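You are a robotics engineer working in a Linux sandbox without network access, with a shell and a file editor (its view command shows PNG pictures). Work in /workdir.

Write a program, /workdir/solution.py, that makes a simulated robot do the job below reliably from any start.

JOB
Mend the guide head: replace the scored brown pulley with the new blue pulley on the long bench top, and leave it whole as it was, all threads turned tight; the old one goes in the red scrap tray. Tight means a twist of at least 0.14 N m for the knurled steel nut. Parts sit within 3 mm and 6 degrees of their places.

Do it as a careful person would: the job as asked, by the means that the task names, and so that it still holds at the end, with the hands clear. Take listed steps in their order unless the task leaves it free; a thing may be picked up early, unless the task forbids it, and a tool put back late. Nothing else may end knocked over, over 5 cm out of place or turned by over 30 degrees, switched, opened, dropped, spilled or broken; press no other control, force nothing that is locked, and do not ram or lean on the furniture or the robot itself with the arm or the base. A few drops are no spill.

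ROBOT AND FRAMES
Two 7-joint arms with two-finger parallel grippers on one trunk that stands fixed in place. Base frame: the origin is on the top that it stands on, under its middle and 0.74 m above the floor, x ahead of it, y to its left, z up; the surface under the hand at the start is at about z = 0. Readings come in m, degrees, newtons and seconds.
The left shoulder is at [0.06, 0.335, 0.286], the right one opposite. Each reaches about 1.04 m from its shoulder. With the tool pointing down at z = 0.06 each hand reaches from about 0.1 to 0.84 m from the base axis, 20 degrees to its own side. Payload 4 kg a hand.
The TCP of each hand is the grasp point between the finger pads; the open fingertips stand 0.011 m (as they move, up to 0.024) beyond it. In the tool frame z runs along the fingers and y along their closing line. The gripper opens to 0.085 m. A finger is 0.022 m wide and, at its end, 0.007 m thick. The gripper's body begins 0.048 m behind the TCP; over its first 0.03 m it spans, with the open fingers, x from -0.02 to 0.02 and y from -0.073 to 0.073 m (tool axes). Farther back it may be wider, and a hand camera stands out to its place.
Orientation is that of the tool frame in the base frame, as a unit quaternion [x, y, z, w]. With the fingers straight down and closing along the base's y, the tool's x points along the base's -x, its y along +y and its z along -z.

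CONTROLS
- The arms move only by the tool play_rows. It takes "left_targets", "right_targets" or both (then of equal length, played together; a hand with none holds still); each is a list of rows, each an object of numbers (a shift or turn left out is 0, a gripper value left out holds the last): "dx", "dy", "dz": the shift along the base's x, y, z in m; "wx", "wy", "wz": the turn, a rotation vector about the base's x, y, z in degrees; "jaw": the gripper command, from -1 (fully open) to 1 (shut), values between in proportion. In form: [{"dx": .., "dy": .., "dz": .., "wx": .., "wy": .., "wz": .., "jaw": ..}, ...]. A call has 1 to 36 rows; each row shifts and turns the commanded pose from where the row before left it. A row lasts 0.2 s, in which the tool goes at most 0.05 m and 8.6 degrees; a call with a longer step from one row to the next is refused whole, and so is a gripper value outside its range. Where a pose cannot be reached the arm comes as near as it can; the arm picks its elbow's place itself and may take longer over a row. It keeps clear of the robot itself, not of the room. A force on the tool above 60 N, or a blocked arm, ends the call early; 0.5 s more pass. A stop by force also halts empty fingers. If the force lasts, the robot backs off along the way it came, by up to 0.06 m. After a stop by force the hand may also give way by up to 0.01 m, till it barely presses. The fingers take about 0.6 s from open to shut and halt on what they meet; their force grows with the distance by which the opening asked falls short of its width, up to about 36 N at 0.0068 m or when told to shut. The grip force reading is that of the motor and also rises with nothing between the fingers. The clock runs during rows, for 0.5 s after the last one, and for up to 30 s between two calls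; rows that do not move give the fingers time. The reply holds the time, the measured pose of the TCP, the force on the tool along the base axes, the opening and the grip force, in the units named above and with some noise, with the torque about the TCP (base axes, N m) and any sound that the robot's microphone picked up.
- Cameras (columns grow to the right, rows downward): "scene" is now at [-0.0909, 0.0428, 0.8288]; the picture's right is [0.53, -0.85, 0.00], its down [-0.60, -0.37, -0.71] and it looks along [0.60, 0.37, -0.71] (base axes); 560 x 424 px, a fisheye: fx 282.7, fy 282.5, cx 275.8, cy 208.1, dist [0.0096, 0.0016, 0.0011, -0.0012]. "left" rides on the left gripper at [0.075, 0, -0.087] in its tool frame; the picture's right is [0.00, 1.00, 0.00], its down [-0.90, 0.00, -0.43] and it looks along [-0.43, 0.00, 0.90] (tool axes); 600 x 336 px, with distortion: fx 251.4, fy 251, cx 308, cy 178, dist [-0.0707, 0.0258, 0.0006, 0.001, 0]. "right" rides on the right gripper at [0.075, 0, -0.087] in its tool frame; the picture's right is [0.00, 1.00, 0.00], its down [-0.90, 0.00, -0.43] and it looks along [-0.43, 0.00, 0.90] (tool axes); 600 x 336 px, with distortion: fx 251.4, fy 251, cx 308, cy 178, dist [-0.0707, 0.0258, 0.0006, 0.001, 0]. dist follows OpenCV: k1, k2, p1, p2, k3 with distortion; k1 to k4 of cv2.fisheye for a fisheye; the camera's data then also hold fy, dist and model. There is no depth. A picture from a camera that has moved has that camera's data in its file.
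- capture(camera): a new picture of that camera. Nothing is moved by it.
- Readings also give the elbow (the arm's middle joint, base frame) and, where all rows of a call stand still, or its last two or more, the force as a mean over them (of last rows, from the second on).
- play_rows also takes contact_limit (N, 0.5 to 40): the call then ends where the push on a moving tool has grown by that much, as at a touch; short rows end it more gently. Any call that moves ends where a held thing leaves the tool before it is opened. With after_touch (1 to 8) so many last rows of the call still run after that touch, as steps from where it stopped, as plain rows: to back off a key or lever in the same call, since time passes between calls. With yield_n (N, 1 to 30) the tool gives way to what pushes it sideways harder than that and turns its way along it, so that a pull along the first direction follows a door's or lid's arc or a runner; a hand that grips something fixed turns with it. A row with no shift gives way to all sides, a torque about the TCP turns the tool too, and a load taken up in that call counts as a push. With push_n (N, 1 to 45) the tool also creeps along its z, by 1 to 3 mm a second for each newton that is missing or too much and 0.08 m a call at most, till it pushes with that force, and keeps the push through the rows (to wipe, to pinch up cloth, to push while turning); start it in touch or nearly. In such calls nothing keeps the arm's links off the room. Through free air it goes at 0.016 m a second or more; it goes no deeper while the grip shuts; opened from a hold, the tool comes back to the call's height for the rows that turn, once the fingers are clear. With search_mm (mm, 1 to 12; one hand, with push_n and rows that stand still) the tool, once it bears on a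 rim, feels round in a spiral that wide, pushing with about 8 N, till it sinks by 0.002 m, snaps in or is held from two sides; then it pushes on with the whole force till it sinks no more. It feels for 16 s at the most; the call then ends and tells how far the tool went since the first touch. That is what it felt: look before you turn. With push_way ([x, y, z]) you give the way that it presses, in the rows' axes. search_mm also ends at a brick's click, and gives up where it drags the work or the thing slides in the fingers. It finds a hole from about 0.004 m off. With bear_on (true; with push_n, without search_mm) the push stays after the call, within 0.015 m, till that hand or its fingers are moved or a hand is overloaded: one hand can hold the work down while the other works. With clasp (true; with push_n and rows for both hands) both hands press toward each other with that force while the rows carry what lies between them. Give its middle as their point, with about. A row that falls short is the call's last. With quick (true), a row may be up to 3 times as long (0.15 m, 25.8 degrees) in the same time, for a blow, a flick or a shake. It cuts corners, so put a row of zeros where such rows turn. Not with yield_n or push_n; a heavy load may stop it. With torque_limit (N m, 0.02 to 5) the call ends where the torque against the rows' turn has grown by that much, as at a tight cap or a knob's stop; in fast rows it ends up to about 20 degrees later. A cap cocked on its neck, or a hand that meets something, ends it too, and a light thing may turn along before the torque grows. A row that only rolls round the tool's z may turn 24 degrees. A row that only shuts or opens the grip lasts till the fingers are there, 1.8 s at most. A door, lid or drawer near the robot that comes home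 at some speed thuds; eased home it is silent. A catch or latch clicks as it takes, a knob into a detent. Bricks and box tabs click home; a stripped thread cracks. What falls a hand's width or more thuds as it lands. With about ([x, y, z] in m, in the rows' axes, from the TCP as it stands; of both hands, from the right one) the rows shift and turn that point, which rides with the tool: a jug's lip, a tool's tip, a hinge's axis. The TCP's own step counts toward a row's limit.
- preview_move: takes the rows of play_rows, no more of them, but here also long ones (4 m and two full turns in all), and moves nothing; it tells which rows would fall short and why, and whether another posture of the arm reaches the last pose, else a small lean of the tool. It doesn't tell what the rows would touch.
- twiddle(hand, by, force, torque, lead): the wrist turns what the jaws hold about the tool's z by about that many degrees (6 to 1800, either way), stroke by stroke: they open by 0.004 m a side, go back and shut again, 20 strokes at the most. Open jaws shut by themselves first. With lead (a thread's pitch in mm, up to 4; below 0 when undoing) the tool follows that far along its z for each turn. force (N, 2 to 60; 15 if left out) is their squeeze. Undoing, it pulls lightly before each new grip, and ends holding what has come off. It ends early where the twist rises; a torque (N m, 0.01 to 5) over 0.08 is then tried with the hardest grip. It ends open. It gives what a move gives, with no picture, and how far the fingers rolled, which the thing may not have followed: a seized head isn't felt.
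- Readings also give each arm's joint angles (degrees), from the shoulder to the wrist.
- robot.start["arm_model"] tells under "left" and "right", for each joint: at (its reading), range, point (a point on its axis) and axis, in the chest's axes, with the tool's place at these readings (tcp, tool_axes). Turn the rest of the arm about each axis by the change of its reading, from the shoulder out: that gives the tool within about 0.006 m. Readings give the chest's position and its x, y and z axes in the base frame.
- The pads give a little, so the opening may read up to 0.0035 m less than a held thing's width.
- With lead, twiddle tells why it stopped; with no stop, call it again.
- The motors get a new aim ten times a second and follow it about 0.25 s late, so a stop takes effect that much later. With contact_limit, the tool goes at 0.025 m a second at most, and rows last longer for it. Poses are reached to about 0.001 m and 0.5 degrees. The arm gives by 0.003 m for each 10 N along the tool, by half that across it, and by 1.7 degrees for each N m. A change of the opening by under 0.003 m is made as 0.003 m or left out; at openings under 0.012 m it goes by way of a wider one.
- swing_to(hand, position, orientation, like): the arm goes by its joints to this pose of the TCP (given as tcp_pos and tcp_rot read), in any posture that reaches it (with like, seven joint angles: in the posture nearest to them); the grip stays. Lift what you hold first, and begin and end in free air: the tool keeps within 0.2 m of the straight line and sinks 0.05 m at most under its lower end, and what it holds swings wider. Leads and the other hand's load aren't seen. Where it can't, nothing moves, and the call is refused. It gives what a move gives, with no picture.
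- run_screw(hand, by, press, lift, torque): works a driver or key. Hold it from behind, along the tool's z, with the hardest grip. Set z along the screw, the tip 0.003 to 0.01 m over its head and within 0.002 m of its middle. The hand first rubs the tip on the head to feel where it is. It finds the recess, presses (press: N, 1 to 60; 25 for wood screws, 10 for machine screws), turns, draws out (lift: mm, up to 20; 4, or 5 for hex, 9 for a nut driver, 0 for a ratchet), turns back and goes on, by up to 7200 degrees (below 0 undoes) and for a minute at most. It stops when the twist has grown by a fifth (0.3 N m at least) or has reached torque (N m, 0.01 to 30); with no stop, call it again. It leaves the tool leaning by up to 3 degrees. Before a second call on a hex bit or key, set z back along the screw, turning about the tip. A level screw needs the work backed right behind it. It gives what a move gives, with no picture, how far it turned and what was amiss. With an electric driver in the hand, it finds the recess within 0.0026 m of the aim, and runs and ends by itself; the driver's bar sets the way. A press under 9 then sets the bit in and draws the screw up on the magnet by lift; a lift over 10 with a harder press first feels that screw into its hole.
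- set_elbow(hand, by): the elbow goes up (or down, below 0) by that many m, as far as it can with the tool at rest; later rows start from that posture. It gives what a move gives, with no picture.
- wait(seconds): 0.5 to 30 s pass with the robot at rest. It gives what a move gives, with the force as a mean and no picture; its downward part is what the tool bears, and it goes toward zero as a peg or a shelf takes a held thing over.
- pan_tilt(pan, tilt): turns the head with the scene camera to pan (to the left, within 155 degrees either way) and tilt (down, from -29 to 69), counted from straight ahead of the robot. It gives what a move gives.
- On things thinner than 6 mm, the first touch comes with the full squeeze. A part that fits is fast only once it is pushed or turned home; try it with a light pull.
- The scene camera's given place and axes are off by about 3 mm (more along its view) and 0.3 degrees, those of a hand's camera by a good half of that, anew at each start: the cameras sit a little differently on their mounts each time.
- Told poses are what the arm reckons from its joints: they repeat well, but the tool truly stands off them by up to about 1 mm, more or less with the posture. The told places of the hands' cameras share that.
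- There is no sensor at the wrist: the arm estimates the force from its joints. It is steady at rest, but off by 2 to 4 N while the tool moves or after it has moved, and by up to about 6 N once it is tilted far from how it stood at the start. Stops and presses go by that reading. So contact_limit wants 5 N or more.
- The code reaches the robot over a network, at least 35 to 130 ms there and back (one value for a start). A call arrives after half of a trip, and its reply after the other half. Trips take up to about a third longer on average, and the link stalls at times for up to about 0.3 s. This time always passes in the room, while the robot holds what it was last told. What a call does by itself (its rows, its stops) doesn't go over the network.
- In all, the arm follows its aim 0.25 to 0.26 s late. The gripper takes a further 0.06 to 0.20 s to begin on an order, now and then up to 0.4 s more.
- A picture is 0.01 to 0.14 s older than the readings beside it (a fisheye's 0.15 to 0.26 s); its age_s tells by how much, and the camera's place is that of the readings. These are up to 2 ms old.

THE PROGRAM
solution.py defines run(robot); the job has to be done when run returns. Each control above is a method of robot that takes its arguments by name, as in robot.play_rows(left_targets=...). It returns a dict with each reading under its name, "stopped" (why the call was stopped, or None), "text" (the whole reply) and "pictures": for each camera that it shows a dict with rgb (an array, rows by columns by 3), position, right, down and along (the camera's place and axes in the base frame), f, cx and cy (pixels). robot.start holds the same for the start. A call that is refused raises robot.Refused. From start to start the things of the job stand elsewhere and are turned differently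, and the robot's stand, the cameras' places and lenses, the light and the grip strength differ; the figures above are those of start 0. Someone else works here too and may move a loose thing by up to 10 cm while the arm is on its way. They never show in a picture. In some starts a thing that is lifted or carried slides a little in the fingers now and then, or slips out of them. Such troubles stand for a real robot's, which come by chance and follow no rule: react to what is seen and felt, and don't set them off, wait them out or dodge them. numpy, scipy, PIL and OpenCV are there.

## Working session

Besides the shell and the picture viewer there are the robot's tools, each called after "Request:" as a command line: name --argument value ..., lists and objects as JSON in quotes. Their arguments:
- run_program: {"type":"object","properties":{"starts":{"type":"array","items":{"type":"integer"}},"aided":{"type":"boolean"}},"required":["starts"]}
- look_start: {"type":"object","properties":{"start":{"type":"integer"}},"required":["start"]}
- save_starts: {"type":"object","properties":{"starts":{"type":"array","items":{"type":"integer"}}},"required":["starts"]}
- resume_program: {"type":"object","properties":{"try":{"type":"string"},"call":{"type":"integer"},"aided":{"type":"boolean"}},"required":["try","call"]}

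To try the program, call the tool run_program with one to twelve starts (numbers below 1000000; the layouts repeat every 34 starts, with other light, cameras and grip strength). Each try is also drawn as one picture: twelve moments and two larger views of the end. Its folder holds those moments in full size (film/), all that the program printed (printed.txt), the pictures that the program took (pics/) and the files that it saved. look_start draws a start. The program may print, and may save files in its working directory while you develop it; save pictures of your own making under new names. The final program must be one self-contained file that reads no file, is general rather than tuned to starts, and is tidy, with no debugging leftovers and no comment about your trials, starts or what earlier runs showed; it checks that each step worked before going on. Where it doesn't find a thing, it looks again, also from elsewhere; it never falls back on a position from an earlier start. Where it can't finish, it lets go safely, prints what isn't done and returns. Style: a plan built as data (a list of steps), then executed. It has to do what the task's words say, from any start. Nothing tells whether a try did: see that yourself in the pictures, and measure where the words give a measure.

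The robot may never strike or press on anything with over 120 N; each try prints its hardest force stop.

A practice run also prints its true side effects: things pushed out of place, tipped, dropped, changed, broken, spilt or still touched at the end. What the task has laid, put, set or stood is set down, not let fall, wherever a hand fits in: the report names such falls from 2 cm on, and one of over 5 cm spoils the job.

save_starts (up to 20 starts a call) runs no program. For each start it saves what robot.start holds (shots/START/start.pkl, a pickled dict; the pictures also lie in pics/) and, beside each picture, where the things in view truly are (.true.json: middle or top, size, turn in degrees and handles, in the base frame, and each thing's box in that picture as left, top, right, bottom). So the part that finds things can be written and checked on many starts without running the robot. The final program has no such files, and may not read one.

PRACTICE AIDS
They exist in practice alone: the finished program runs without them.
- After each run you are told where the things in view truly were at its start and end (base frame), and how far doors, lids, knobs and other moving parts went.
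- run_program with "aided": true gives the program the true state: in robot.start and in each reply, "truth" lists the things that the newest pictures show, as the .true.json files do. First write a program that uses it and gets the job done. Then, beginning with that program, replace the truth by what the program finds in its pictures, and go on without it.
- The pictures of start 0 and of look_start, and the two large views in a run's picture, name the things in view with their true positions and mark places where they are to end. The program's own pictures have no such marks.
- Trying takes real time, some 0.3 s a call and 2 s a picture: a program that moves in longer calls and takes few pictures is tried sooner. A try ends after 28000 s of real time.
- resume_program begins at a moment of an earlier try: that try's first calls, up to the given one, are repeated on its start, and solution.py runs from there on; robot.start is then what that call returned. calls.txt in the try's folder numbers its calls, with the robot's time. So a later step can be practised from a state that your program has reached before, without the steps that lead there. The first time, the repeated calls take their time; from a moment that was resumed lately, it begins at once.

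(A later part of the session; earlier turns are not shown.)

```bash
cd /workdir && for s in 0 1 2 3 10 18 21 134; do echo "== $s"; grep -E '^(DROP|RESULT|GAVEUP|HELD|PRINT|Traceback)' runs/028_start$s/log.txt | cut -c1-170; done
```

```text
== 0
HELD <cap held [0.3321, 0.3468, 0.0765] t0>
DROP <cap lost [0.3517, 0.3711, 0.1075] t0> 13
RESULT <cap loose [0.3513, 0.3707, 0.0765] t1> good ([0.351, 0.371, 0.077], 0) [0.03, 0.004, 0.077]
HELD <cap held [0.351, 0.3709, 0.0765] t1>
DROP <cap lost [0.2873, 0.3232, 0.1077] t1> 23
RESULT <cap loose [0.3092, 0.3343, 0.0771] t1> good ([0.309, 0.334, 0.077], 0) [-0.025, 0.007, 0.077]
HELD <cap held [0.3044, 0.4316, 0.0078] t0>
HELD <far nut held [0.4459, 0.3197, 0.009] t0>
DROP <far nut lost [0.4144, 0.3365, 0.1089] t0> 41
RESULT <far nut loose [0.5073, 0.2682, 0.0118] t90> good ([0.507, 0.268, 0.013], 90) [0.068, -0.179, 0.013]
HELD <far nut held [0.5296, 0.3764, 0.0093] t0>
DROP <far nut lost [0.423, 0.3849, 0.109] t0> 65
RESULT <far nut lost [0.423, 0.3849, 0.109] t0> BAD ([-3.782, -1.205, -0.727], 90) [-4.005, 1.814, -0.727]
HELD <near nut held [0.4457, 0.3187, 0.009] t0>
DROP <near nut lost [0.3588, 0.2994, 0.1082] t0> 102
RESULT <near nut loose [0.397, 0.1561, 0.0121] t90> BAD ([-3.782, -1.205, -0.727], 90) [-4.005, 1.814, -0.727]
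HELD <bridge held [0.3321, 0.3468, 0.0645] t0>
DROP <bridge lost [0.3284, 0.348, 0.1043] t0> 108
RESULT <bridge loose [0.4187, 0.2937, 0.0174] t14> good ([0.418, 0.293, 0.017], 169) [0.023, -0.099, 0.017]
HELD <bridge held [0.3043, 0.1784, 0.0043] t0>
DROP <bridge lost [0.3303, 0.3527, 0.1047] t0> 122
RESULT <bridge loose [0.3732, 0.2922, 0.0052] t0> BAD ([0.373, 0.296, 0.013], 58) [-0.007, -0.065, 0.013]
HELD <spacer held [0.3321, 0.3468, 0.054] t0>
DROP <spacer lost [0.3298, 0.3488, 0.1061] t0> 131
RESULT <spacer lost [0.3298, 0.3488, 0.1061] t0> BAD ([0.308, 0.432, 0.008], 90) [0.043, 0.077, 0.008]
HELD <old pulley held [0.3321, 0.3468, 0.039] t0>
DROP <old pulley lost [0.3258, 0.3354, 0.1088] t0> 161
RESULT <old pulley loose [0.3797, 0.3031, 0.0184] t1> good ([0.38, 0.303, 0.018], 0) [0.003, -0.065, 0.018]
PRINT the fingers met something above the old pulley
PRINT the fingers met something above the old pulley
HELD <old pulley held [0.3797, 0.3028, 0.0186] t1>
DROP <old pulley lost [0.3435, 0.356, 0.1088] t1> 188
RESULT <old pulley loose [0.3884, 0.3014, 0.0184] t1> good ([0.389, 0.301, 0.018], 0) [0.008, -0.073, 0.018]
HELD <old pulley held [0.3885, 0.3013, 0.0184] t1>
PRINT the old pulley found no bare bench to stand on
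HELD <old pulley held [0.3175, 0.1627, 0.0097] t0>
DROP <old pulley lost [0.3526, 0.2848, 0.1086] t0> 202
RESULT <old pulley lost [0.3526, 0.2848, 0.1086] t0> BAD ([0.385, 0.254, 0.027], 0) [-0.028, -0.103, 0.027]
HELD <old pulley held [0.3849, 0.2545, 0.027] t0>
DROP <old pulley lost [0.3355, 0.3455, 0.109] t0> 230
RESULT <old pulley loose [0.4243, 0.3002, 0.015] t14> good ([0.424, 0.3, 0.014], 167) [0.032, -0.098, 0.014]
HELD <old pulley held [0.5158, 0.3605, 0.0095] t0>
PRINT The guide head is mended.
== 1
HELD <cap held [0.3319, 0.3464, 0.0765] t0>
DROP <cap lost [0.3023, 0.4225, 0.1076] t0> 13
RESULT <cap loose [0.3244, 0.4949, 0.0075] t180> good ([0.325, 0.495, 0.008], 180) [0.1, 0.11, 0.008]
HELD <cap held [0.3313, 0.4636, 0.0078] t0>
DROP <cap lost [0.3041, 0.3306, 0.1077] t0> 34
RESULT <cap loose [0.3041, 0.3302, 0.077] t0> good ([0.304, 0.33, 0.077], 0) [-0.031, 0.008, 0.077]
HELD <cap held [0.3038, 0.33, 0.077] t0>
HELD <far nut held [0.3044, 0.4603, 0.009] t0>
DROP <far nut lost [0.3578, 0.3555, 0.1084] t0> 42
RESULT <far nut loose [0.3702, 0.3776, 0.078] t3> good ([0.37, 0.378, 0.078], 0) [0.049, -0.005, 0.078]
HELD <far nut held [0.3035, 0.4601, 0.009] t0>
DROP <far nut lost [0.4133, 0.4412, 0.1091] t0> 59
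RESULT <far nut lost [0.4133, 0.4412, 0.1091] t0> BAD ([0.408, 0.426, 0.041], 90) [0.11, 0.002, 0.041]
HELD <near nut held [0.3465, 0.2194, 0.009] t0>
DROP <near nut lost [0.259, 0.2787, 0.1085] t0> 96
RESULT <near nut lost [0.259, 0.2787, 0.1085] t0> BAD ([0.252, 0.269, 0.041], 90) [-0.111, 0.002, 0.041]
HELD <bridge held [0.3319, 0.3464, 0.0645] t0>
DROP <bridge lost [0.3609, 0.3811, 0.1043] t0> 135
RESULT <bridge loose [0.2956, 0.3992, 0.0042] t0> good ([0.296, 0.399, 0.005], 180) [0.012, 0.063, 0.005]
PRINT there is no room to take the bridge
PRINT there is no room to take the bridge
HELD <bridge held [0.2742, 0.4323, 0.0037] t0>
DROP <bridge lost [0.3027, 0.4379, 0.1043] t0> 154
RESULT <bridge loose [0.3133, 0.4052, 0.0042] t0> BAD None None
HELD <spacer held [0.3319, 0.3464, 0.054] t0>
DROP <spacer lost [0.2817, 0.2941, 0.1058] t0> 160
RESULT <spacer lost [0.2817, 0.2941, 0.1058] t0> BAD None None
HELD <old pulley held [0.3319, 0.3464, 0.039] t0>
DROP <old pulley lost [0.3324, 0.3462, 0.1094] t0> 181
RESULT <old pulley loose [0.3317, 0.347, 0.0393] t0> BAD None None
PRINT The guide head is mended.
== 2
HELD <cap held [0.3335, 0.3465, 0.0765] t0>
DROP <cap lost [0.375, 0.3219, 0.1072] t0> 13
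RESULT <cap loose [0.3635, 0.3072, 0.0094] t80> good ([0.362, 0.307, 0.009], 86) [-0.008, -0.048, 0.009]
HELD <cap held [0.4625, 0.558, 0.0077] t0>
DROP <cap lost [0.3281, 0.346, 0.1073] t0> 48
RESULT <cap lost [0.3281, 0.346, 0.1073] t0> BAD ([-1.343, 0.326, -0.731], 90) [-1.2, 1.171, -0.731]
HELD <far nut held [0.3481, 0.5023, 0.009] t0>
DROP <far nut lost [0.3055, 0.4045, 0.109] t0> 70
RESULT <far nut loose [0.3115, 0.4684, 0.0123] t90> good ([0.311, 0.468, 0.013], 90) [0.07, 0.102, 0.013]
HELD <far nut held [0.4609, 0.5592, 0.0091] t0>
DROP <far nut lost [0.3502, 0.3999, 0.1093] t0> 91
RESULT <far nut lost [0.3502, 0.3999, 0.1093] t0> BAD ([-1.663, -2.939, -0.727], 90) [-3.735, -0.912, -0.727]
HELD <near nut held [0.2767, 0.177, 0.009] t0>
DROP <near nut lost [0.265, 0.2954, 0.109] t0> 125
RESULT <near nut loose [0.1111, 0.262, 0.0073] t180> BAD ([-1.663, -2.939, -0.727], 90) [-3.735, -0.912, -0.727]
HELD <bridge held [0.3335, 0.3465, 0.0645] t0>
DROP <bridge lost [0.3204, 0.3476, 0.1047] t0> 131
RESULT <bridge loose [0.2291, 0.4242, 0.0038] t0> good ([0.228, 0.424, 0.005], 180) [-0.02, 0.129, 0.005]
HELD <bridge held [0.2769, 0.4882, 0.0045] t0>
DROP <bridge lost [0.3211, 0.268, 0.1041] t0> 139
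RESULT <bridge loose [0.382, 0.2517, 0.0043] t0> good ([0.381, 0.252, 0.005], 180) [-0.033, -0.1, 0.005]
HELD <bridge held [0.3897, 0.5162, 0.0047] t0>
HELD <spacer held [0.3335, 0.3465, 0.054] t0>
DROP <spacer lost [0.2571, 0.3984, 0.1056] t0> 153
RESULT <spacer loose [0.2699, 0.3628, 0.0076] t90> BAD None None
HELD <old pulley held [0.3335, 0.3465, 0.039] t0>
DROP <old pulley lost [0.3613, 0.3992, 0.1092] t0> 159
RESULT <old pulley loose [0.3332, 0.3467, 0.039] t0> BAD None None
PRINT The guide head is mended.
== 3
HELD <cap held [0.3326, 0.3466, 0.0765] t0>
DROP <cap lost [0.3075, 0.4003, 0.1072] t0> 13
RESULT <cap loose [0.2361, 0.3755, 0.0086] t90> good ([0.236, 0.375, 0.009], 90) [-0.048, 0.088, 0.009]
HELD <cap held [0.4591, 0.5595, 0.0075] t0>
DROP <cap lost [0.2676, 0.3273, 0.1076] t0> 41
RESULT <cap loose [0.3093, 0.3392, 0.0769] t2> good ([0.309, 0.339, 0.077], 0) [-0.022, 0.011, 0.077]
HELD <cap held [0.3903, 0.2903, 0.0074] t0>
HELD <far nut held [0.3182, 0.4743, 0.009] t0>
DROP <far nut lost [0.3703, 0.3932, 0.1088] t0> 56
RESULT <far nut lost [0.3703, 0.3932, 0.1088] t0> BAD ([-2.988, -0.727, -0.727], 90) [-3.105, 1.594, -0.727]
HELD <near nut held [0.3466, 0.2194, 0.009] t0>
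DROP <near nut lost [0.3162, 0.3595, 0.1088] t0> 90
RESULT <near nut loose [0.2325, 0.4407, 0.0082] t180> BAD ([-2.988, -0.727, -0.727], 90) [-3.105, 1.594, -0.727]
HELD <bridge held [0.3326, 0.3466, 0.0645] t0>
DROP <bridge lost [0.3271, 0.3406, 0.1045] t0> 96
RESULT <bridge loose [0.3087, 0.4077, 0.0039] t0> good ([0.309, 0.407, 0.005], 180) [0.026, 0.059, 0.005]
PRINT there is no room to take the bridge
HELD <bridge held [0.3021, 0.4452, 0.0037] t0>
DROP <bridge lost [0.3287, 0.3484, 0.1046] t0> 109
RESULT <bridge loose [0.376, 0.3158, 0.0037] t0> good ([0.376, 0.316, 0.005], 180) [0.009, -0.052, 0.005]
PRINT there is no room to take the bridge
HELD <bridge held [0.3042, 0.4595, 0.0041] t0>
HELD <spacer held [0.3326, 0.3466, 0.054] t0>
DROP <spacer lost [0.3563, 0.3774, 0.1053] t0> 129
RESULT <spacer loose [0.3203, 0.31, 0.0275] t1> BAD None None
HELD <old pulley held [0.3326, 0.3466, 0.039] t0>
DROP <old pulley lost [0.3442, 0.3302, 0.1092] t0> 138
RESULT <old pulley loose [0.4145, 0.2912, 0.0093] t0> BAD None None
PRINT The guide head is mended.
== 10
HELD <cap held [0.2965, 0.3819, 0.0765] t0>
DROP <cap lost [0.2967, 0.3972, 0.1082] t0> 13
RESULT <cap loose [0.3654, 0.2681, 0.0099] t101> good ([0.365, 0.269, 0.009], 90) [-0.032, -0.128, 0.009]
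PRINT the cap found no bare bench to stand on
HELD <cap held [0.4384, 0.4044, 0.008] t0>
DROP <cap lost [0.3331, 0.3393, 0.107] t0> 34
RESULT <cap loose [0.4212, 0.3158, 0.0075] t180> good ([0.421, 0.315, 0.008], 180) [0.04, -0.135, 0.008]
HELD <cap held [0.4347, 0.6124, 0.008] t0>
HELD <far nut held [0.4524, 0.3963, 0.009] t0>
DROP <far nut lost [0.2783, 0.4031, 0.109] t0> 70
RESULT <far nut loose [0.2281, 0.394, 0.0116] t51> good ([0.228, 0.394, 0.012], 49) [-0.04, 0.057, 0.012]
PRINT the far nut is not where it was
PRINT the far nut is not where it was
PRINT the far nut is not where it was
GAVEUP <far nut lost [0.2279, 0.3939, 0.0113] t49>
HELD <near nut held [0.3114, 0.2265, 0.009] t0>
PRINT there is no clear way for the arm
HELD <near nut held [0.3115, 0.2263, 0.0091] t0>
PRINT there is no clear way for the arm
HELD <near nut held [0.3116, 0.2269, 0.0092] t0>
PRINT there is no clear way for the arm
HELD <near nut held [0.3108, 0.2263, 0.0092] t0>
PRINT there is no clear way for the arm
HELD <near nut held [0.3116, 0.227, 0.0093] t0>
PRINT there is no clear way for the arm
HELD <near nut held [0.3119, 0.2264, 0.0091] t0>
PRINT there is no clear way for the arm
PRINT Not done: ; ; ; 
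== 18
HELD <cap held [0.2972, 0.3816, 0.0765] t0>
DROP <cap lost [0.3375, 0.3754, 0.1074] t0> 13
RESULT <cap loose [0.349, 0.3467, 0.0093] t98> good ([0.349, 0.348, 0.009], 90) [0.013, -0.06, 0.009]
PRINT the cap is not where it was
PRINT the cap is not where it was
HELD <cap held [0.3002, 0.4978, 0.0076] t0>
DROP <cap lost [0.3116, 0.3517, 0.1076] t0> 76
RESULT <cap lost [0.3116, 0.3517, 0.1076] t0> BAD None None
HELD <far nut held [0.2696, 0.4941, 0.009] t0>
DROP <far nut lost [0.3116, 0.4274, 0.1088] t0> 95
RESULT <far nut lost [0.3116, 0.4274, 0.1088] t0> BAD None None
HELD <near nut held [0.2701, 0.4947, 0.009] t0>
DROP <near nut lost [0.266, 0.3067, 0.1093] t0> 132
RESULT <near nut loose [0.2918, 0.2833, 0.0122] t90> BAD None None
HELD <bridge held [0.2972, 0.3816, 0.0645] t0>
DROP <bridge lost [0.3056, 0.3734, 0.1045] t0> 138
RESULT <bridge loose [0.3398, 0.3119, 0.0044] t0> BAD None None
HELD <spacer held [0.2972, 0.3816, 0.054] t0>
DROP <spacer lost [0.28, 0.3745, 0.1057] t0> 144
RESULT <spacer loose [0.2777, 0.3744, 0.0537] t2> BAD None None
HELD <old pulley held [0.2972, 0.3816, 0.039] t0>
DROP <old pulley lost [0.307, 0.4166, 0.1086] t0> 150
RESULT <old pulley loose [0.2025, 0.6012, 0.0096] t0> BAD None None
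PRINT The guide head is mended.
== 21
HELD <cap held [0.3326, 0.3462, 0.0765] t0>
DROP <cap lost [0.3141, 0.318, 0.1074] t0> 13
RESULT <cap loose [0.3009, 0.3207, 0.0759] t179> good ([0.301, 0.321, 0.077], 180) [-0.04, 0.005, 0.077]
HELD <cap held [0.4331, 0.3313, 0.0072] t0>
DROP <cap lost [0.3634, 0.3087, 0.1073] t0> 37
RESULT <cap loose [0.3326, 0.3459, 0.0779] t0> good ([0.332, 0.346, 0.078], 0) [-0.001, 0.0, 0.078]
HELD <cap held [0.3324, 0.3457, 0.0779] t0>
HELD <far nut held [0.3042, 0.4587, 0.009] t0>
DROP <far nut lost [0.3785, 0.3905, 0.1084] t0> 45
RESULT <far nut loose [0.3824, 0.5472, 0.0121] t90> good ([0.382, 0.547, 0.013], 90) [0.177, 0.107, 0.013]
HELD <far nut held [0.4465, 0.5717, 0.0086] t0>
DROP <far nut lost [0.3671, 0.3891, 0.1089] t0> 59
RESULT <far nut lost [0.3671, 0.3891, 0.1089] t0> BAD ([2.076, 3.293, -0.731], 180) [3.316, 0.853, -0.731]
HELD <near nut held [0.3469, 0.2182, 0.009] t0>
DROP <near nut lost [0.2781, 0.3055, 0.1086] t0> 96
RESULT <near nut lost [0.2781, 0.3055, 0.1086] t0> BAD ([2.076, 3.293, -0.731], 180) [3.316, 0.853, -0.731]
HELD <bridge held [0.3326, 0.3462, 0.0645] t0>
DROP <bridge lost [0.3125, 0.3607, 0.1037] t0> 132
RESULT <bridge loose [0.3326, 0.3467, 0.0639] t0> good ([0.332, 0.347, 0.065], 0) [0.0, 0.001, 0.065]
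HELD <bridge held [0.3322, 0.3463, 0.0639] t0>
DROP <bridge lost [0.3282, 0.3749, 0.1048] t0> 142
RESULT <bridge loose [0.279, 0.4211, 0.0037] t0> good ([0.279, 0.421, 0.005], 180) [0.015, 0.091, 0.005]
HELD <bridge held [0.2791, 0.4209, 0.0037] t0>
HELD <spacer held [0.3326, 0.3462, 0.054] t0>
DROP <spacer lost [0.3318, 0.2541, 0.1059] t0> 149
RESULT <spacer loose [0.3953, 0.2109, 0.0057] t0> good ([0.395, 0.211, 0.006], 0) [-0.051, -0.14, 0.006]
HELD <spacer held [0.3957, 0.2108, 0.0057] t0>
DROP <spacer lost [0.3303, 0.3488, 0.1061] t0> 156
RESULT <spacer loose [0.314, 0.4311, 0.0056] t0> BAD None None
HELD <old pulley held [0.3326, 0.3462, 0.039] t0>
DROP <old pulley lost [0.2848, 0.3264, 0.109] t0> 162
RESULT <old pulley loose [0.2786, 0.4178, 0.0233] t90> good ([0.279, 0.418, 0.025], 90) [0.013, 0.089, 0.025]
HELD <old pulley held [0.517, 0.3611, 0.0086] t0>
DROP <old pulley lost [0.4129, 0.3994, 0.1086] t0> 183
RESULT <old pulley loose [0.3796, 0.1921, 0.0231] t90> good ([0.379, 0.193, 0.024], 90) [-0.075, -0.141, 0.024]
HELD <old pulley held [0.5171, 0.3619, 0.0093] t0>
PRINT The guide head is mended.
== 134
HELD <cap held [0.3327, 0.3467, 0.0765] t0>
DROP <cap lost [0.3663, 0.3661, 0.1073] t0> 13
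RESULT <cap loose [0.3164, 0.3373, 0.0764] t1> good ([0.316, 0.337, 0.077], 0) [-0.019, 0.005, 0.077]
HELD <cap held [0.3623, 0.2621, 0.0074] t0>
DROP <cap lost [0.3183, 0.3474, 0.1076] t0> 30
RESULT <cap lost [0.3183, 0.3474, 0.1076] t0> BAD None None
HELD <far nut held [0.3051, 0.4592, 0.009] t0>
DROP <far nut lost [0.3316, 0.4089, 0.1092] t0> 55
RESULT <far nut loose [0.1902, 0.5158, 0.008] t180> BAD None None
HELD <near nut held [0.3334, 0.2059, 0.009] t0>
DROP <near nut lost [0.2655, 0.3116, 0.109] t0> 62
RESULT <near nut loose [0.1165, 0.3802, 0.0114] t90> BAD None None
HELD <bridge held [0.3327, 0.3467, 0.0645] t0>
DROP <bridge lost [0.3806, 0.3444, 0.1046] t0> 68
RESULT <bridge loose [0.3996, 0.3137, 0.0117] t90> BAD None None
HELD <spacer held [0.3327, 0.3467, 0.054] t0>
DROP <spacer lost [0.3026, 0.3913, 0.1064] t0> 74
RESULT <spacer loose [0.2119, 0.5207, 0.0083] t90> BAD None None
HELD <old pulley held [0.3327, 0.3467, 0.039] t0>
DROP <old pulley lost [0.3134, 0.348, 0.109] t0> 80
RESULT <old pulley loose [0.157, 0.4222, 0.0085] t0> BAD None None
PRINT The guide head is mended.
```

```bash
cd /workdir && cat dev/drops.py | head -30; for f in runs/0{15,16,17,18,20,21,22,23,24,27}_*/log.txt; do [ -f $f ] || continue; grep -q '^DROP' $f && continue; grep -E 'left the tool|slipped out|E search|^STEP|H close_on' $f | awk -v f=$f '/^STEP/{st=$0} /close_on/{co=$0} /left the tool/{l=$0} /^TROUBLE.*slipped/{print f, st; print "     ",substr(co,1,70); print "     ",substr(l,1,60), substr(l,index(l,"stopped in row"),18); w=1} w&&/E search/{print "     ",substr($0,1,80); w=0}'; done
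```

```text
# cases: (run, part name, wide views, groups of close views, truth)
import re
def cases(runs):
    out=[]
    for r in runs:
        P=pics(r); L=open(f'/workdir/runs/{r}/log.txt').read().split('\n')
        D=[(i,l) for i,l in enumerate(L) if l.startswith('DROP')]
        for i,l in D:
            m=re.match(r'DROP <(.*) lost .*> (\d+)',l); name,since=m.group(1),int(m.group(2))
            j=next(k for k in range(i,len(L)) if L[k].startswith('RESULT'))
            n=0
            for k in range(i,len(L)):
                if L[k].startswith('   PIC'):
                    if 'look_round' not in L[k] or (k>j and 'search' in L[k]): break
                    n+=1
                if k>j and L[k].startswith((' H','DROP','STEP')): break
            Q=P[since:since+n]
            if not Q: continue
            others=[v[1] for k,v in Q[0]['state'].items() if k not in('_',name) and v[1] is not None and N.get(k,k.split()[-1].replace('pulley','blue'))==N[name]]
            T=[t for t in things(Q,N[name]) if all(np.linalg.norm(o-t['centre'])>0.008 for o in others) and t['centre'][2]>-0.05]
            out.append(dict(run=r,name=name,pics=Q,truth=T[-1] if T else None,res=L[j]))
    return out
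def aim_of(vs):
    A=np.zeros((3,3)); b=np.zeros(3)
    for v in vs:
        c,g=np.array(v.picture['position']),np.array(v.picture['along']); M=np.eye(3)-np.outer(g,g); A+=M; b+=M@c
    return np.linalg.solve(A+1e-9*np.eye(3),b)
def groups(c):
    """close groups of views: (aim, views)"""
    V=[view_of(p) for p in c['pics']]; out=[]; i=0
runs/015_start33/log.txt STEP screw_on near nut
      
         246 t431.0 n12 [0.3421, 0.3142, 0.126] y-90.0 l-0.4 F [-0 stopped in row 9 (
runs/015_start5/log.txt STEP take_off bridge
      
         134 t305.2 n5 [0.3326, 0.3466, 0.1217] y-135.0 l-0.1 F [- stopped in row 5 (
runs/015_start5/log.txt STEP take_off spacer
      
         165 t347.5 n13 [0.3748, 0.5867, 0.0722] y-135.1 l-0.1 F [ stopped in row 13 
runs/015_start9/log.txt STEP fit new pulley
      
         197 t394.8 n5 [0.2434, 0.3954, 0.0662] y-29.9 l14.8 F [0. stopped in row 5 (
runs/015_start9/log.txt STEP fit new pulley
      
         212 t413.4 n5 [0.2484, 0.4057, 0.0659] y-135.2 l-9.8 F [- stopped in row 5 (
runs/020_start111/log.txt STEP fit new pulley
       H close_on <new pulley loose [0.1208, 0.2505, 0.0089] t0> G([0.1257, 
         181 t406.9 n14 [0.1366, 0.1823, 0.0666] y-182.0 l-30.1 F  stopped in row 7 (
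       E search <new pulley loose [0.1139, 0.1984, 0.0085] t0> -> None cpu2.2
runs/023_start120/log.txt STEP unscrew near nut
       H close_on <near nut fitted [0.25, 0.3351, 0.078] t0> G([0.2519, 0.33
         146 t400.4 n9 [0.2753, 0.2269, 0.1275] y-133.9 l-9.8 F [- stopped in row 6 (
       E search <near nut loose [0.3215, 0.1439, 0.0086] t180> -> None cpu4.3
runs/023_start120/log.txt STEP fit new pulley
       H close_on <new pulley loose [0.1834, 0.2433, 0.0091] t0> G([0.1858, 
         485 t813.7 n6 [0.2428, 0.1521, 0.0662] y-224.9 l-19.7 F [ stopped in row 6 (
       E search <new pulley loose [0.2433, 0.1534, 0.0092] t0> -> None cpu5.4
runs/023_start122/log.txt STEP screw_on far nut
       H close_on <far nut loose [0.3048, 0.4586, 0.009] t0> G([0.3048, 0.45
         277 t571.4 n13 [0.3248, 0.4459, 0.1258] y-116.1 l-0.1 F [ stopped in row 5 (
       E search <far nut loose [0.2543, 0.5069, 0.0084] t0> -> None cpu4.5
runs/027_start131/log.txt STEP scrap old pulley
       H close_on <old pulley fitted [0.3319, 0.3466, 0.039] t0> G([0.3319, 
         168 t371.6 n12 [0.331, 0.3464, 0.1206] y-135.0 l-0.0 F [1 stopped in row 1 (
       E search <old pulley loose [0.332, 0.3466, 0.0389] t0> -> None cpu8.6
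runs/027_start134/log.txt STEP screw_on near nut
       H close_on <near nut loose [0.3337, 0.2049, 0.009] t0> G([0.3337, 0.2
         267 t523.2 n12 [0.3196, 0.246, 0.1255] y-109.5 l-0.1 F [0 stopped in row 6 (
       E search <near nut loose [0.3678, 0.2431, 0.0085] t180> -> None cpu4.8
```

```bash
cd /workdir && cat src/c_sight.py; grep -vE '^   [0-9]+ (preview)' runs/028_start10/log.txt | awk '/DROP <far nut/{p=1} p' | grep -vE '^   [0-9]+ t' | head -50 | cut -c1-200
```

```text
# ------------------------------------------------------------------------- finding things

# How freely a part is shifted and turned to fit the pictures.
LEVEL = (0.005, 0.005, 1e-6, 1e-3, 1e-3, 5)
RESTING = (0.005, 0.005, 0.0005, 1e-3, 1e-3, 5)
PROPPED = (0.003, 0.003, 0.002, 5, 5, 5)
OVERLAP = 0.0045        # how far two things may seem to reach into each other


def ground_grid(middle, radius, step):
    span = np.arange(-radius, radius + step / 2, step)
    return level(middle) + np.dstack([*np.meshgrid(span, span), np.zeros((len(span),) * 2)])


def offsets(radius, step, heights=(0.0,)):
    span = np.arange(-radius, radius + step / 2, step)
    return np.array(list(product(span, span, heights)))


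def candidates(views, kind, middle, radius, heights, solids=(), known=()):
    """Places where the views agree on a patch like this kind of part, the likeliest first."""
    grid, found = ground_grid(middle, radius + 2 * kind.width, 0.003), []
    maps = [view.likeness(kind.colour) * view.free for view in views]
    for (view, likeness), solid in product(zip(views, maps), known):
        blank(likeness, view.pixels(solid.rims(0.006)), 2)
    for z in heights:
        votes = [sample(likeness, view.pixels(grid + z * UP)) for view, likeness in zip(views, maps)]
        votes = np.array([blur(vote, kind.width / 0.009) - blur(vote, kind.width / 0.003) for vote in votes])
        votes = np.sqrt(np.maximum(votes, 0))
        total = votes.sum(axis=0)
        peaks = (total == cv2.dilate(total, np.ones((5, 5)))) & (total > 0.2)
        points = grid[peaks] + z * UP
        room, away = distances(solids, points, 0.06), np.linalg.norm(grid[peaks] - level(middle), axis=1)
        shown = np.array([view.sees(points, solids) for view in views])
        worth = (votes[:, peaks] * shown).sum(axis=0) / (shown.sum(axis=0) + 1)
        borne = (room < kind.height + 0.002) | (z == heights[0])
        kept = borne & (worth > 0.08) & (away < radius)
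        found += zip((worth / (1 + 2 * (away / radius) ** 2))[kept], points[kept])
    places = []
    for _, point in sorted(found, key=lambda item: -item[0]):
        if all(apart(point, other) > 0.018 for other in places):
            places.append(point)
    return places


def blur(image, sigma):
    return cv2.GaussianBlur(image, (0, 0), sigma, borderType=cv2.BORDER_CONSTANT)


def head_drawing():
    model = Bench()
    model.put_head(np.zeros(3), 0.0)
    return Drawing([(replace(part.kind, upper=(), lower=()), part.centre)
                    for part in model.those('fitted') if part.kind is not SPACER], True)


def find_head(views, middle):
    """The centre and yaw of the head, known by its brown pulley and what lies round that; or None."""
    drawing, tries = head_drawing(), []
    for pulley in candidates(views, SCORED, middle, 0.4, [SCORED.seat + SCORED.height])[:6]:
        centres = level(pulley) + offsets(0.01, 0.002)
        for yaw in range(0, 180, 3):
            evidence = drawing.match(views, centres, about_z(yaw))
            tries.append((evidence.max(), [*centres[evidence.argmax(), :2], yaw]))
    if not tries:
        return None
    best, share = fit(drawing, views, lambda n: (level(n), about_z(n[2])),
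                      max(tries, key=lambda item: item[0])[1], np.array([0.01, 0.01, 5]))
    outward = bearing(level(best) - SHOULDER)
    return (level(best), outward + wrap(best[2] - outward, 180)) if share > 0.5 else None


def measure_head(views, centre, yaw, mount):
    """Fit the head's place and the camera's mount together; the mount is changed in place."""
    def place(numbers):
        mount[:] = numbers[3:]
        return level(numbers), about_z(numbers[2])

    drawing, slides, shifts = head_drawing(), [], offsets(14, 1)[:, None, :2]
    for view in views:
        points, normals = drawing.lines(view, centre, about_z(yaw), [])
        strength = view.edge_strength(view.pixels(centre + points @ about_z(yaw).T) + shifts, normals)
        slides.append(shifts[(strength / (strength + 0.04)).sum(axis=1).argmax()])
    spread = np.array([0.01, 0.01, 2, 0.002, 0.002, 0.003, 0.2, 0.2, 0.2])
    numbers, share = fit(drawing, views, place, [*centre[:2], yaw, 0, 0, 0, 0, 0, 0], spread,
                         reaches=(5, 3, 2, 2), slides=slides)
    return (place(numbers)[0], numbers[2]) if share > 0.5 else None


def stereo_points(first, second):
    """Points in space from corners that are followed between two views."""
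    a, b = (view.colour.mean(axis=2).astype(np.uint8) for view in (first, second))
    corners = cv2.goodFeaturesToTrack(a, 900, 0.01, 4, mask=first.free.astype(np.uint8))
    ray = first.rays(corners)
    guess = second.pixels(first.camera[0] + ray * (0.1 - first.camera[0][2]) / ray[:, 2:])
    moved = cv2.calcOpticalFlowPyrLK(
        a, b, corners, np.ascontiguousarray(guess[:, None], np.float32),
        winSize=(13, 13), maxLevel=2, flags=cv2.OPTFLOW_USE_INITIAL_FLOW)[0]
    other, base = second.rays(moved), second.camera[0] - first.camera[0]
    normal = np.cross(ray, other)
    depth = (np.cross(base, other) * normal).sum(axis=1) / ((normal * normal).sum(axis=1) + 1e-12)
    points = first.camera[0] + ray * depth[:, None]
    miss = np.linalg.norm(second.pixels(points) - moved[:, 0], axis=1)
    return points[(miss < 0.8) & (sample(second.free, moved[:, 0]) > 0.9)]


def find_leaflet(pairs, centre):
    """A wedge that surely holds the leaflet, from the print on its leaning face; or None."""
    points = np.vstack([stereo_points(*pair) for pair in pairs]) - centre
    points = points[(points[:, 2] > 0.02) & (points[:, 2] < LEAFLET_SIZE[2])
                    & (np.hypot(points[:, 0], points[:, 1]) < 0.6)]
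    inside = np.zeros(len(points), bool)
    for yaw in range(0, 360, 2):
        foot = points @ about_z(yaw)[:, 1] - LEAFLET_SLOPE * points[:, 2]
        near = (np.abs(foot[:, None] - foot) < 0.004) & (foot[:, None] > 0)
        if near.any() and near.sum(axis=1).max() > inside.sum():
            inside, best = near[near.sum(axis=1).argmax()], yaw
    if inside.sum() < 25:
        return None
    face = points[inside]
    best, foot = least_squares(
        lambda n: face @ about_z(n[0])[:, 1] - LEAFLET_SLOPE * face[:, 2] - n[1],
        [best, 0.1], loss='soft_l1', f_scale=0.002).x
    along = np.sort(face @ about_z(best)[:, 0])
    along = max(np.split(along, np.flatnonzero(np.diff(along) > 0.1) + 1), key=len)
    length, depth, height = LEAFLET_SIZE
    middle = centre + about_z(best) @ [(along[1] + along[-2]) / 2, foot + depth / 2, 0]
    length = max(2 * length - (along[-2] - along[1]), length + 0.04)
    return Solid(middle, length, depth, height, about_z(best), slope=LEAFLET_SLOPE)


def find_tray(views, middle):
    """The red tray, or None."""
    grid, (length, width, height) = ground_grid(middle, 0.45, 0.003), TRAY_SIZE
    votes = np.zeros(grid.shape[:2], np.float32)
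    for view in views:
        red, ends = view.likeness('red'), [view.pixels(grid + z * UP) for z in (0.005, height)]
        shown = np.minimum(*(sample(view.free, end) for end in ends))
        votes += shown * (2 * np.minimum(*(sample(red, end) for end in ends)) - 1)
    best = (0.25, None)
    for yaw in range(0, 180, 3):
        shape = Solid(np.zeros(3), length, width, 1.0, about_z(yaw), 0.01)
        inside = shape.distance(ground_grid(np.zeros(3), 0.09, 0.003) + UP / 2) < 0
        fullness = cv2.filter2D(np.clip(votes, -1, 1), -1, inside / np.float32(inside.sum()))
        if fullness.max() > best[0]:
            foot = grid[fullness > fullness.max() - 0.01].mean(axis=0)
            best = (fullness.max(), Solid(foot, length, width, height, about_z(yaw)))
    return best[1]


def attitudes(kind, anyhow):
    """Ways a part may lie: as it rests on a flat top, or tilted anyhow."""
    if kind.oblong:
        tilts, rolls = ((0, 12, -12, 24, -24), (0, 30, -30, 60, -60, 90)) if anyhow else ((0,), (0, 90))
        return [Rotation.from_euler('ZYX', angles, degrees=True).as_matrix()
                for angles in product(range(0, 180, 6 if anyhow else 3), tilts, rolls)]
    tilts = range(0, 181, 18) if anyhow else (0, 90, 180) + ((49,) if kind.collar else ())
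    return [about_z(yaw) @ about_y(tilt) for tilt in tilts if tilt <= 90 or not kind.reversible
            for yaw in np.linspace(0, 360, int(20 * np.sin(np.radians(tilt))) + 1, endpoint=False)]


@dataclass(frozen=True, eq=False)
class Reading:
    """One way to read some views as a part."""
    centre: np.ndarray
    axes: np.ndarray
    share: float            # of its lines that lie on edges
    fill: float             # how much of it has the right colour
    evidence: float

    @property
    def credible(self):
        return self.share > 0.52


def fill_of(kind, views, centres, axes):
    """For each centre, how much of the part would have its colour. Steel takes any."""
    if kind.colour == 'steel':
        return np.ones(len(centres))
    pixels = [view.pixels(centres[:, None] + kind.core @ axes.T) for view in views]
    shown = np.hstack([sample(view.free, at) for view, at in zip(views, pixels)])
    like = np.hstack([sample(view.likeness(kind.colour), at) for view, at in zip(views, pixels)])
    return (shown * like).sum(axis=1) / (shown.sum(axis=1) + 1)


def read_as(kind, centre, axes, views, solids, freedom, tops_only=False):
    """Read the views as a part that lies about like this.

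    `freedom` tells how far it may shift along the base's axes and turn about them.
    """
    def place(numbers):
        return numbers[:3], Rotation.from_rotvec(numbers[3:], degrees=True).as_matrix() @ axes

    drawing = drawing_of(kind, tops_only)
    numbers, share = fit(drawing, views, place, [*centre, 0, 0, 0], np.array(freedom), solids)
    centre, axes = place(numbers)
    return Reading(centre, axes, share, fill_of(kind, views, centre[None], axes)[0],
                   drawing.match(views, centre[None], axes, solids)[0])


def read_again(part, view, solids, radius):
    """Read a view as a part that has at most slid a little from where it was."""
    kind, upright = part.kind, part.tilt < 1
    drawing, centres = drawing_of(kind, upright), part.centre + offsets(radius, 0.0007)
    turns = (0,) if upright and not kind.oblong else (0, -2, 2, -4, 4)
    tries = [(drawing.match([view], centres, about_z(turn) @ part.axes, solids), turn) for turn in turns]
    evidence, turn = max(tries, key=lambda item: item[0].max())
    return read_as(kind, centres[evidence.argmax()], about_z(turn) @ part.axes, [view], solids, LEVEL, upright)


def rough_readings(kind, views, near, solids, anyhow):
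    """The centre and axes of the best place for each attitude, the best first."""
    drawing, options, tries = drawing_of(kind), [], []
    reach, step = (0.006, 0.003) if kind.oblong else (0.25 * kind.width + 0.006, 0.002)
    shifts = offsets(reach, step, np.arange(-0.012, 0.007, 0.003) if anyhow else [0])
    slides = np.arange(-0.075, 0.076, 0.005) if kind.oblong else np.zeros(1)
    for axes in attitudes(kind, anyhow):
        middle = near if anyhow else level(near, kind.extent(axes, -UP))
        centres = (middle + shifts + slides[:, None, None] * axes[:, 0]).reshape(-1, 3)
        if fill_of(kind, views, middle + slides[:, None] * axes[:, 0], axes).max() > 0.2:
            options.append((fill_of(kind, views, centres, axes), centres, axes))
    enough = (0.75 if kind.oblong else 0.5) * max((fills.max() for fills, _, _ in options), default=0)
    for fills, centres, axes in options:
        if fills.max() >= enough:
            centres = centres[fills >= enough]
            evidence = drawing.match(views, centres, axes, solids)
            tries.append((evidence.max(), centres[evidence.argmax()], axes))
    return [item[1:] for item in sorted(tries, key=lambda item: -item[0])]


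def identify(part, views, near, bench):
    """The part as the views show it near that place, borne by something; or None."""
    kind, solids = part.kind, bench.everything()
    resting = rough_readings(kind, views, near, solids, False)[:6]
    if apart(near, bench.seat_of(part)) < kind.length:
        resting.append((bench.rest_of(part), bench.axes))
    propped = rough_readings(kind, views, near, solids, True)[:8]
    rated = []
    for weight, ways, freedom in ((1.0, resting, RESTING), (0.85, propped, PROPPED)):
        for way in ways:
            reading = read_as(kind, *way, views, solids, freedom)
            placed = replace(part, centre=reading.centre, axes=reading.axes)
            if (reading.credible and reading.fill > 0.25 and reading.evidence > 20
                    and placed.gap_to(solids) < 0.005 and placed.gap_to(bench.fixed()) > -OVERLAP):
                rated.append((reading.evidence * reading.share * reading.fill * weight, placed))
    return max(rated, key=lambda item: item[0], default=(0, None))[1]
DROP <far nut lost [0.2783, 0.4031, 0.109] t0> 70
   PIC 358 search/look_round/look_from
   PIC 361 search/look_round/look_from
   PIC 364 search/look_round/look_from
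   PIC 367 examine/look_round/look_from
   PIC 371 examine/look_round/look_from
   PIC 376 examine/look_round/look_from
 V identify <far nut lost [0.2783, 0.4031, 0.109] t0> -> <far nut lost [0.2281, 0.394, 0.0116] t51> cpu4.7
 E search <far nut loose [0.2281, 0.394, 0.0116] t51> -> None cpu5.4
  TRUE far nut err mm [0.1, 0.0, -0.4] tilt 49 est 51
RESULT <far nut loose [0.2281, 0.394, 0.0116] t51> good ([0.228, 0.394, 0.012], 49) [-0.04, 0.057, 0.012]
 H reach_for <far nut loose [0.2281, 0.394, 0.0116] t51> -> G([0.2327, 0.4114, 0.0328] y-105 l-45) w0.024 rest-6 tilt90.0 False cpu0.3
   PIC 379 pick_up/fetch/check
 E check <far nut loose [0.2281, 0.394, 0.0116] t51> -> False cpu0.1
  TRUE far nut err mm [0.1, 0.0, -0.4] tilt 49 est 51
PRINT the far nut is not where it was
   PIC 383 search/look_round/look_from
   PIC 386 search/look_round/look_from
   PIC 389 search/look_round/look_from
   PIC 392 examine/look_round/look_from
   PIC 395 examine/look_round/look_from
   PIC 398 examine/look_round/look_from
 V identify <far nut lost [0.2281, 0.394, 0.0116] t51> -> <far nut lost [0.2282, 0.394, 0.0114] t49> cpu4.7
 E search <far nut loose [0.2282, 0.394, 0.0114] t49> -> None cpu5.5
  TRUE far nut err mm [0.2, -0.0, -0.6] tilt 49 est 49
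 H reach_for <far nut loose [0.2282, 0.394, 0.0114] t49> -> G([0.2325, 0.4115, 0.0328] y-104 l-45) w0.024 rest-4 tilt90.0 False cpu0.2
   PIC 401 pick_up/fetch/check
 E check <far nut loose [0.2282, 0.394, 0.0114] t49> -> False cpu0.1
  TRUE far nut err mm [0.2, -0.0, -0.6] tilt 49 est 49
PRINT the far nut is not where it was
   PIC 405 search/look_round/look_from
   PIC 408 search/look_round/look_from
   PIC 411 search/look_round/look_from
   PIC 414 examine/look_round/look_from
   PIC 417 examine/look_round/look_from
   PIC 420 examine/look_round/look_from
 V identify <far nut lost [0.2282, 0.394, 0.0114] t49> -> <far nut lost [0.2279, 0.3939, 0.0113] t49> cpu4.2
 E search <far nut loose [0.2279, 0.3939, 0.0113] t49> -> None cpu5.0
  TRUE far nut err mm [-0.1, -0.1, -0.7] tilt 49 est 49
 H reach_for <far nut loose [0.2279, 0.3939, 0.0113] t49> -> G([0.2326, 0.4113, 0.0327] y-105 l-45) w0.024 rest-4 tilt90.0 False cpu0.2
   PIC 423 pick_up/fetch/check
 E check <far nut loose [0.2279, 0.3939, 0.0113] t49> -> False cpu0.1
  TRUE far nut err mm [-0.1, -0.1, -0.7] tilt 49 est 49
PRINT the far nut is not where it was
GAVEUP <far nut lost [0.2279, 0.3939, 0.0113] t49>
STEP unscrew near nut
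 J stroke_for <near nut fitted [0.25, 0.335, 0.078] t0> -> G([0.2519, 0.3328, 0.0995] y-230 l-10) w0.024 rest-10 tilt0.0 True 100.0 cpu0.0
 H reach_for <near nut fitted [0.25, 0.335, 0.078] t0> -> G([0.2519, 0.3328, 0.0995] y-230 l-10) w0.024 rest-10 tilt0.0 True cpu0.0
 H close_on <near nut fitted [0.25, 0.335, 0.078] t0> G([0.2519, 0.3328, 0.0995] y-230 l-10) w0.024 rest-10 tilt0.0 True -> None cpu0.0
 H approach  -> ([0.3142, 0.2272, 0.0305] y-165 l-10) cpu0.9
```

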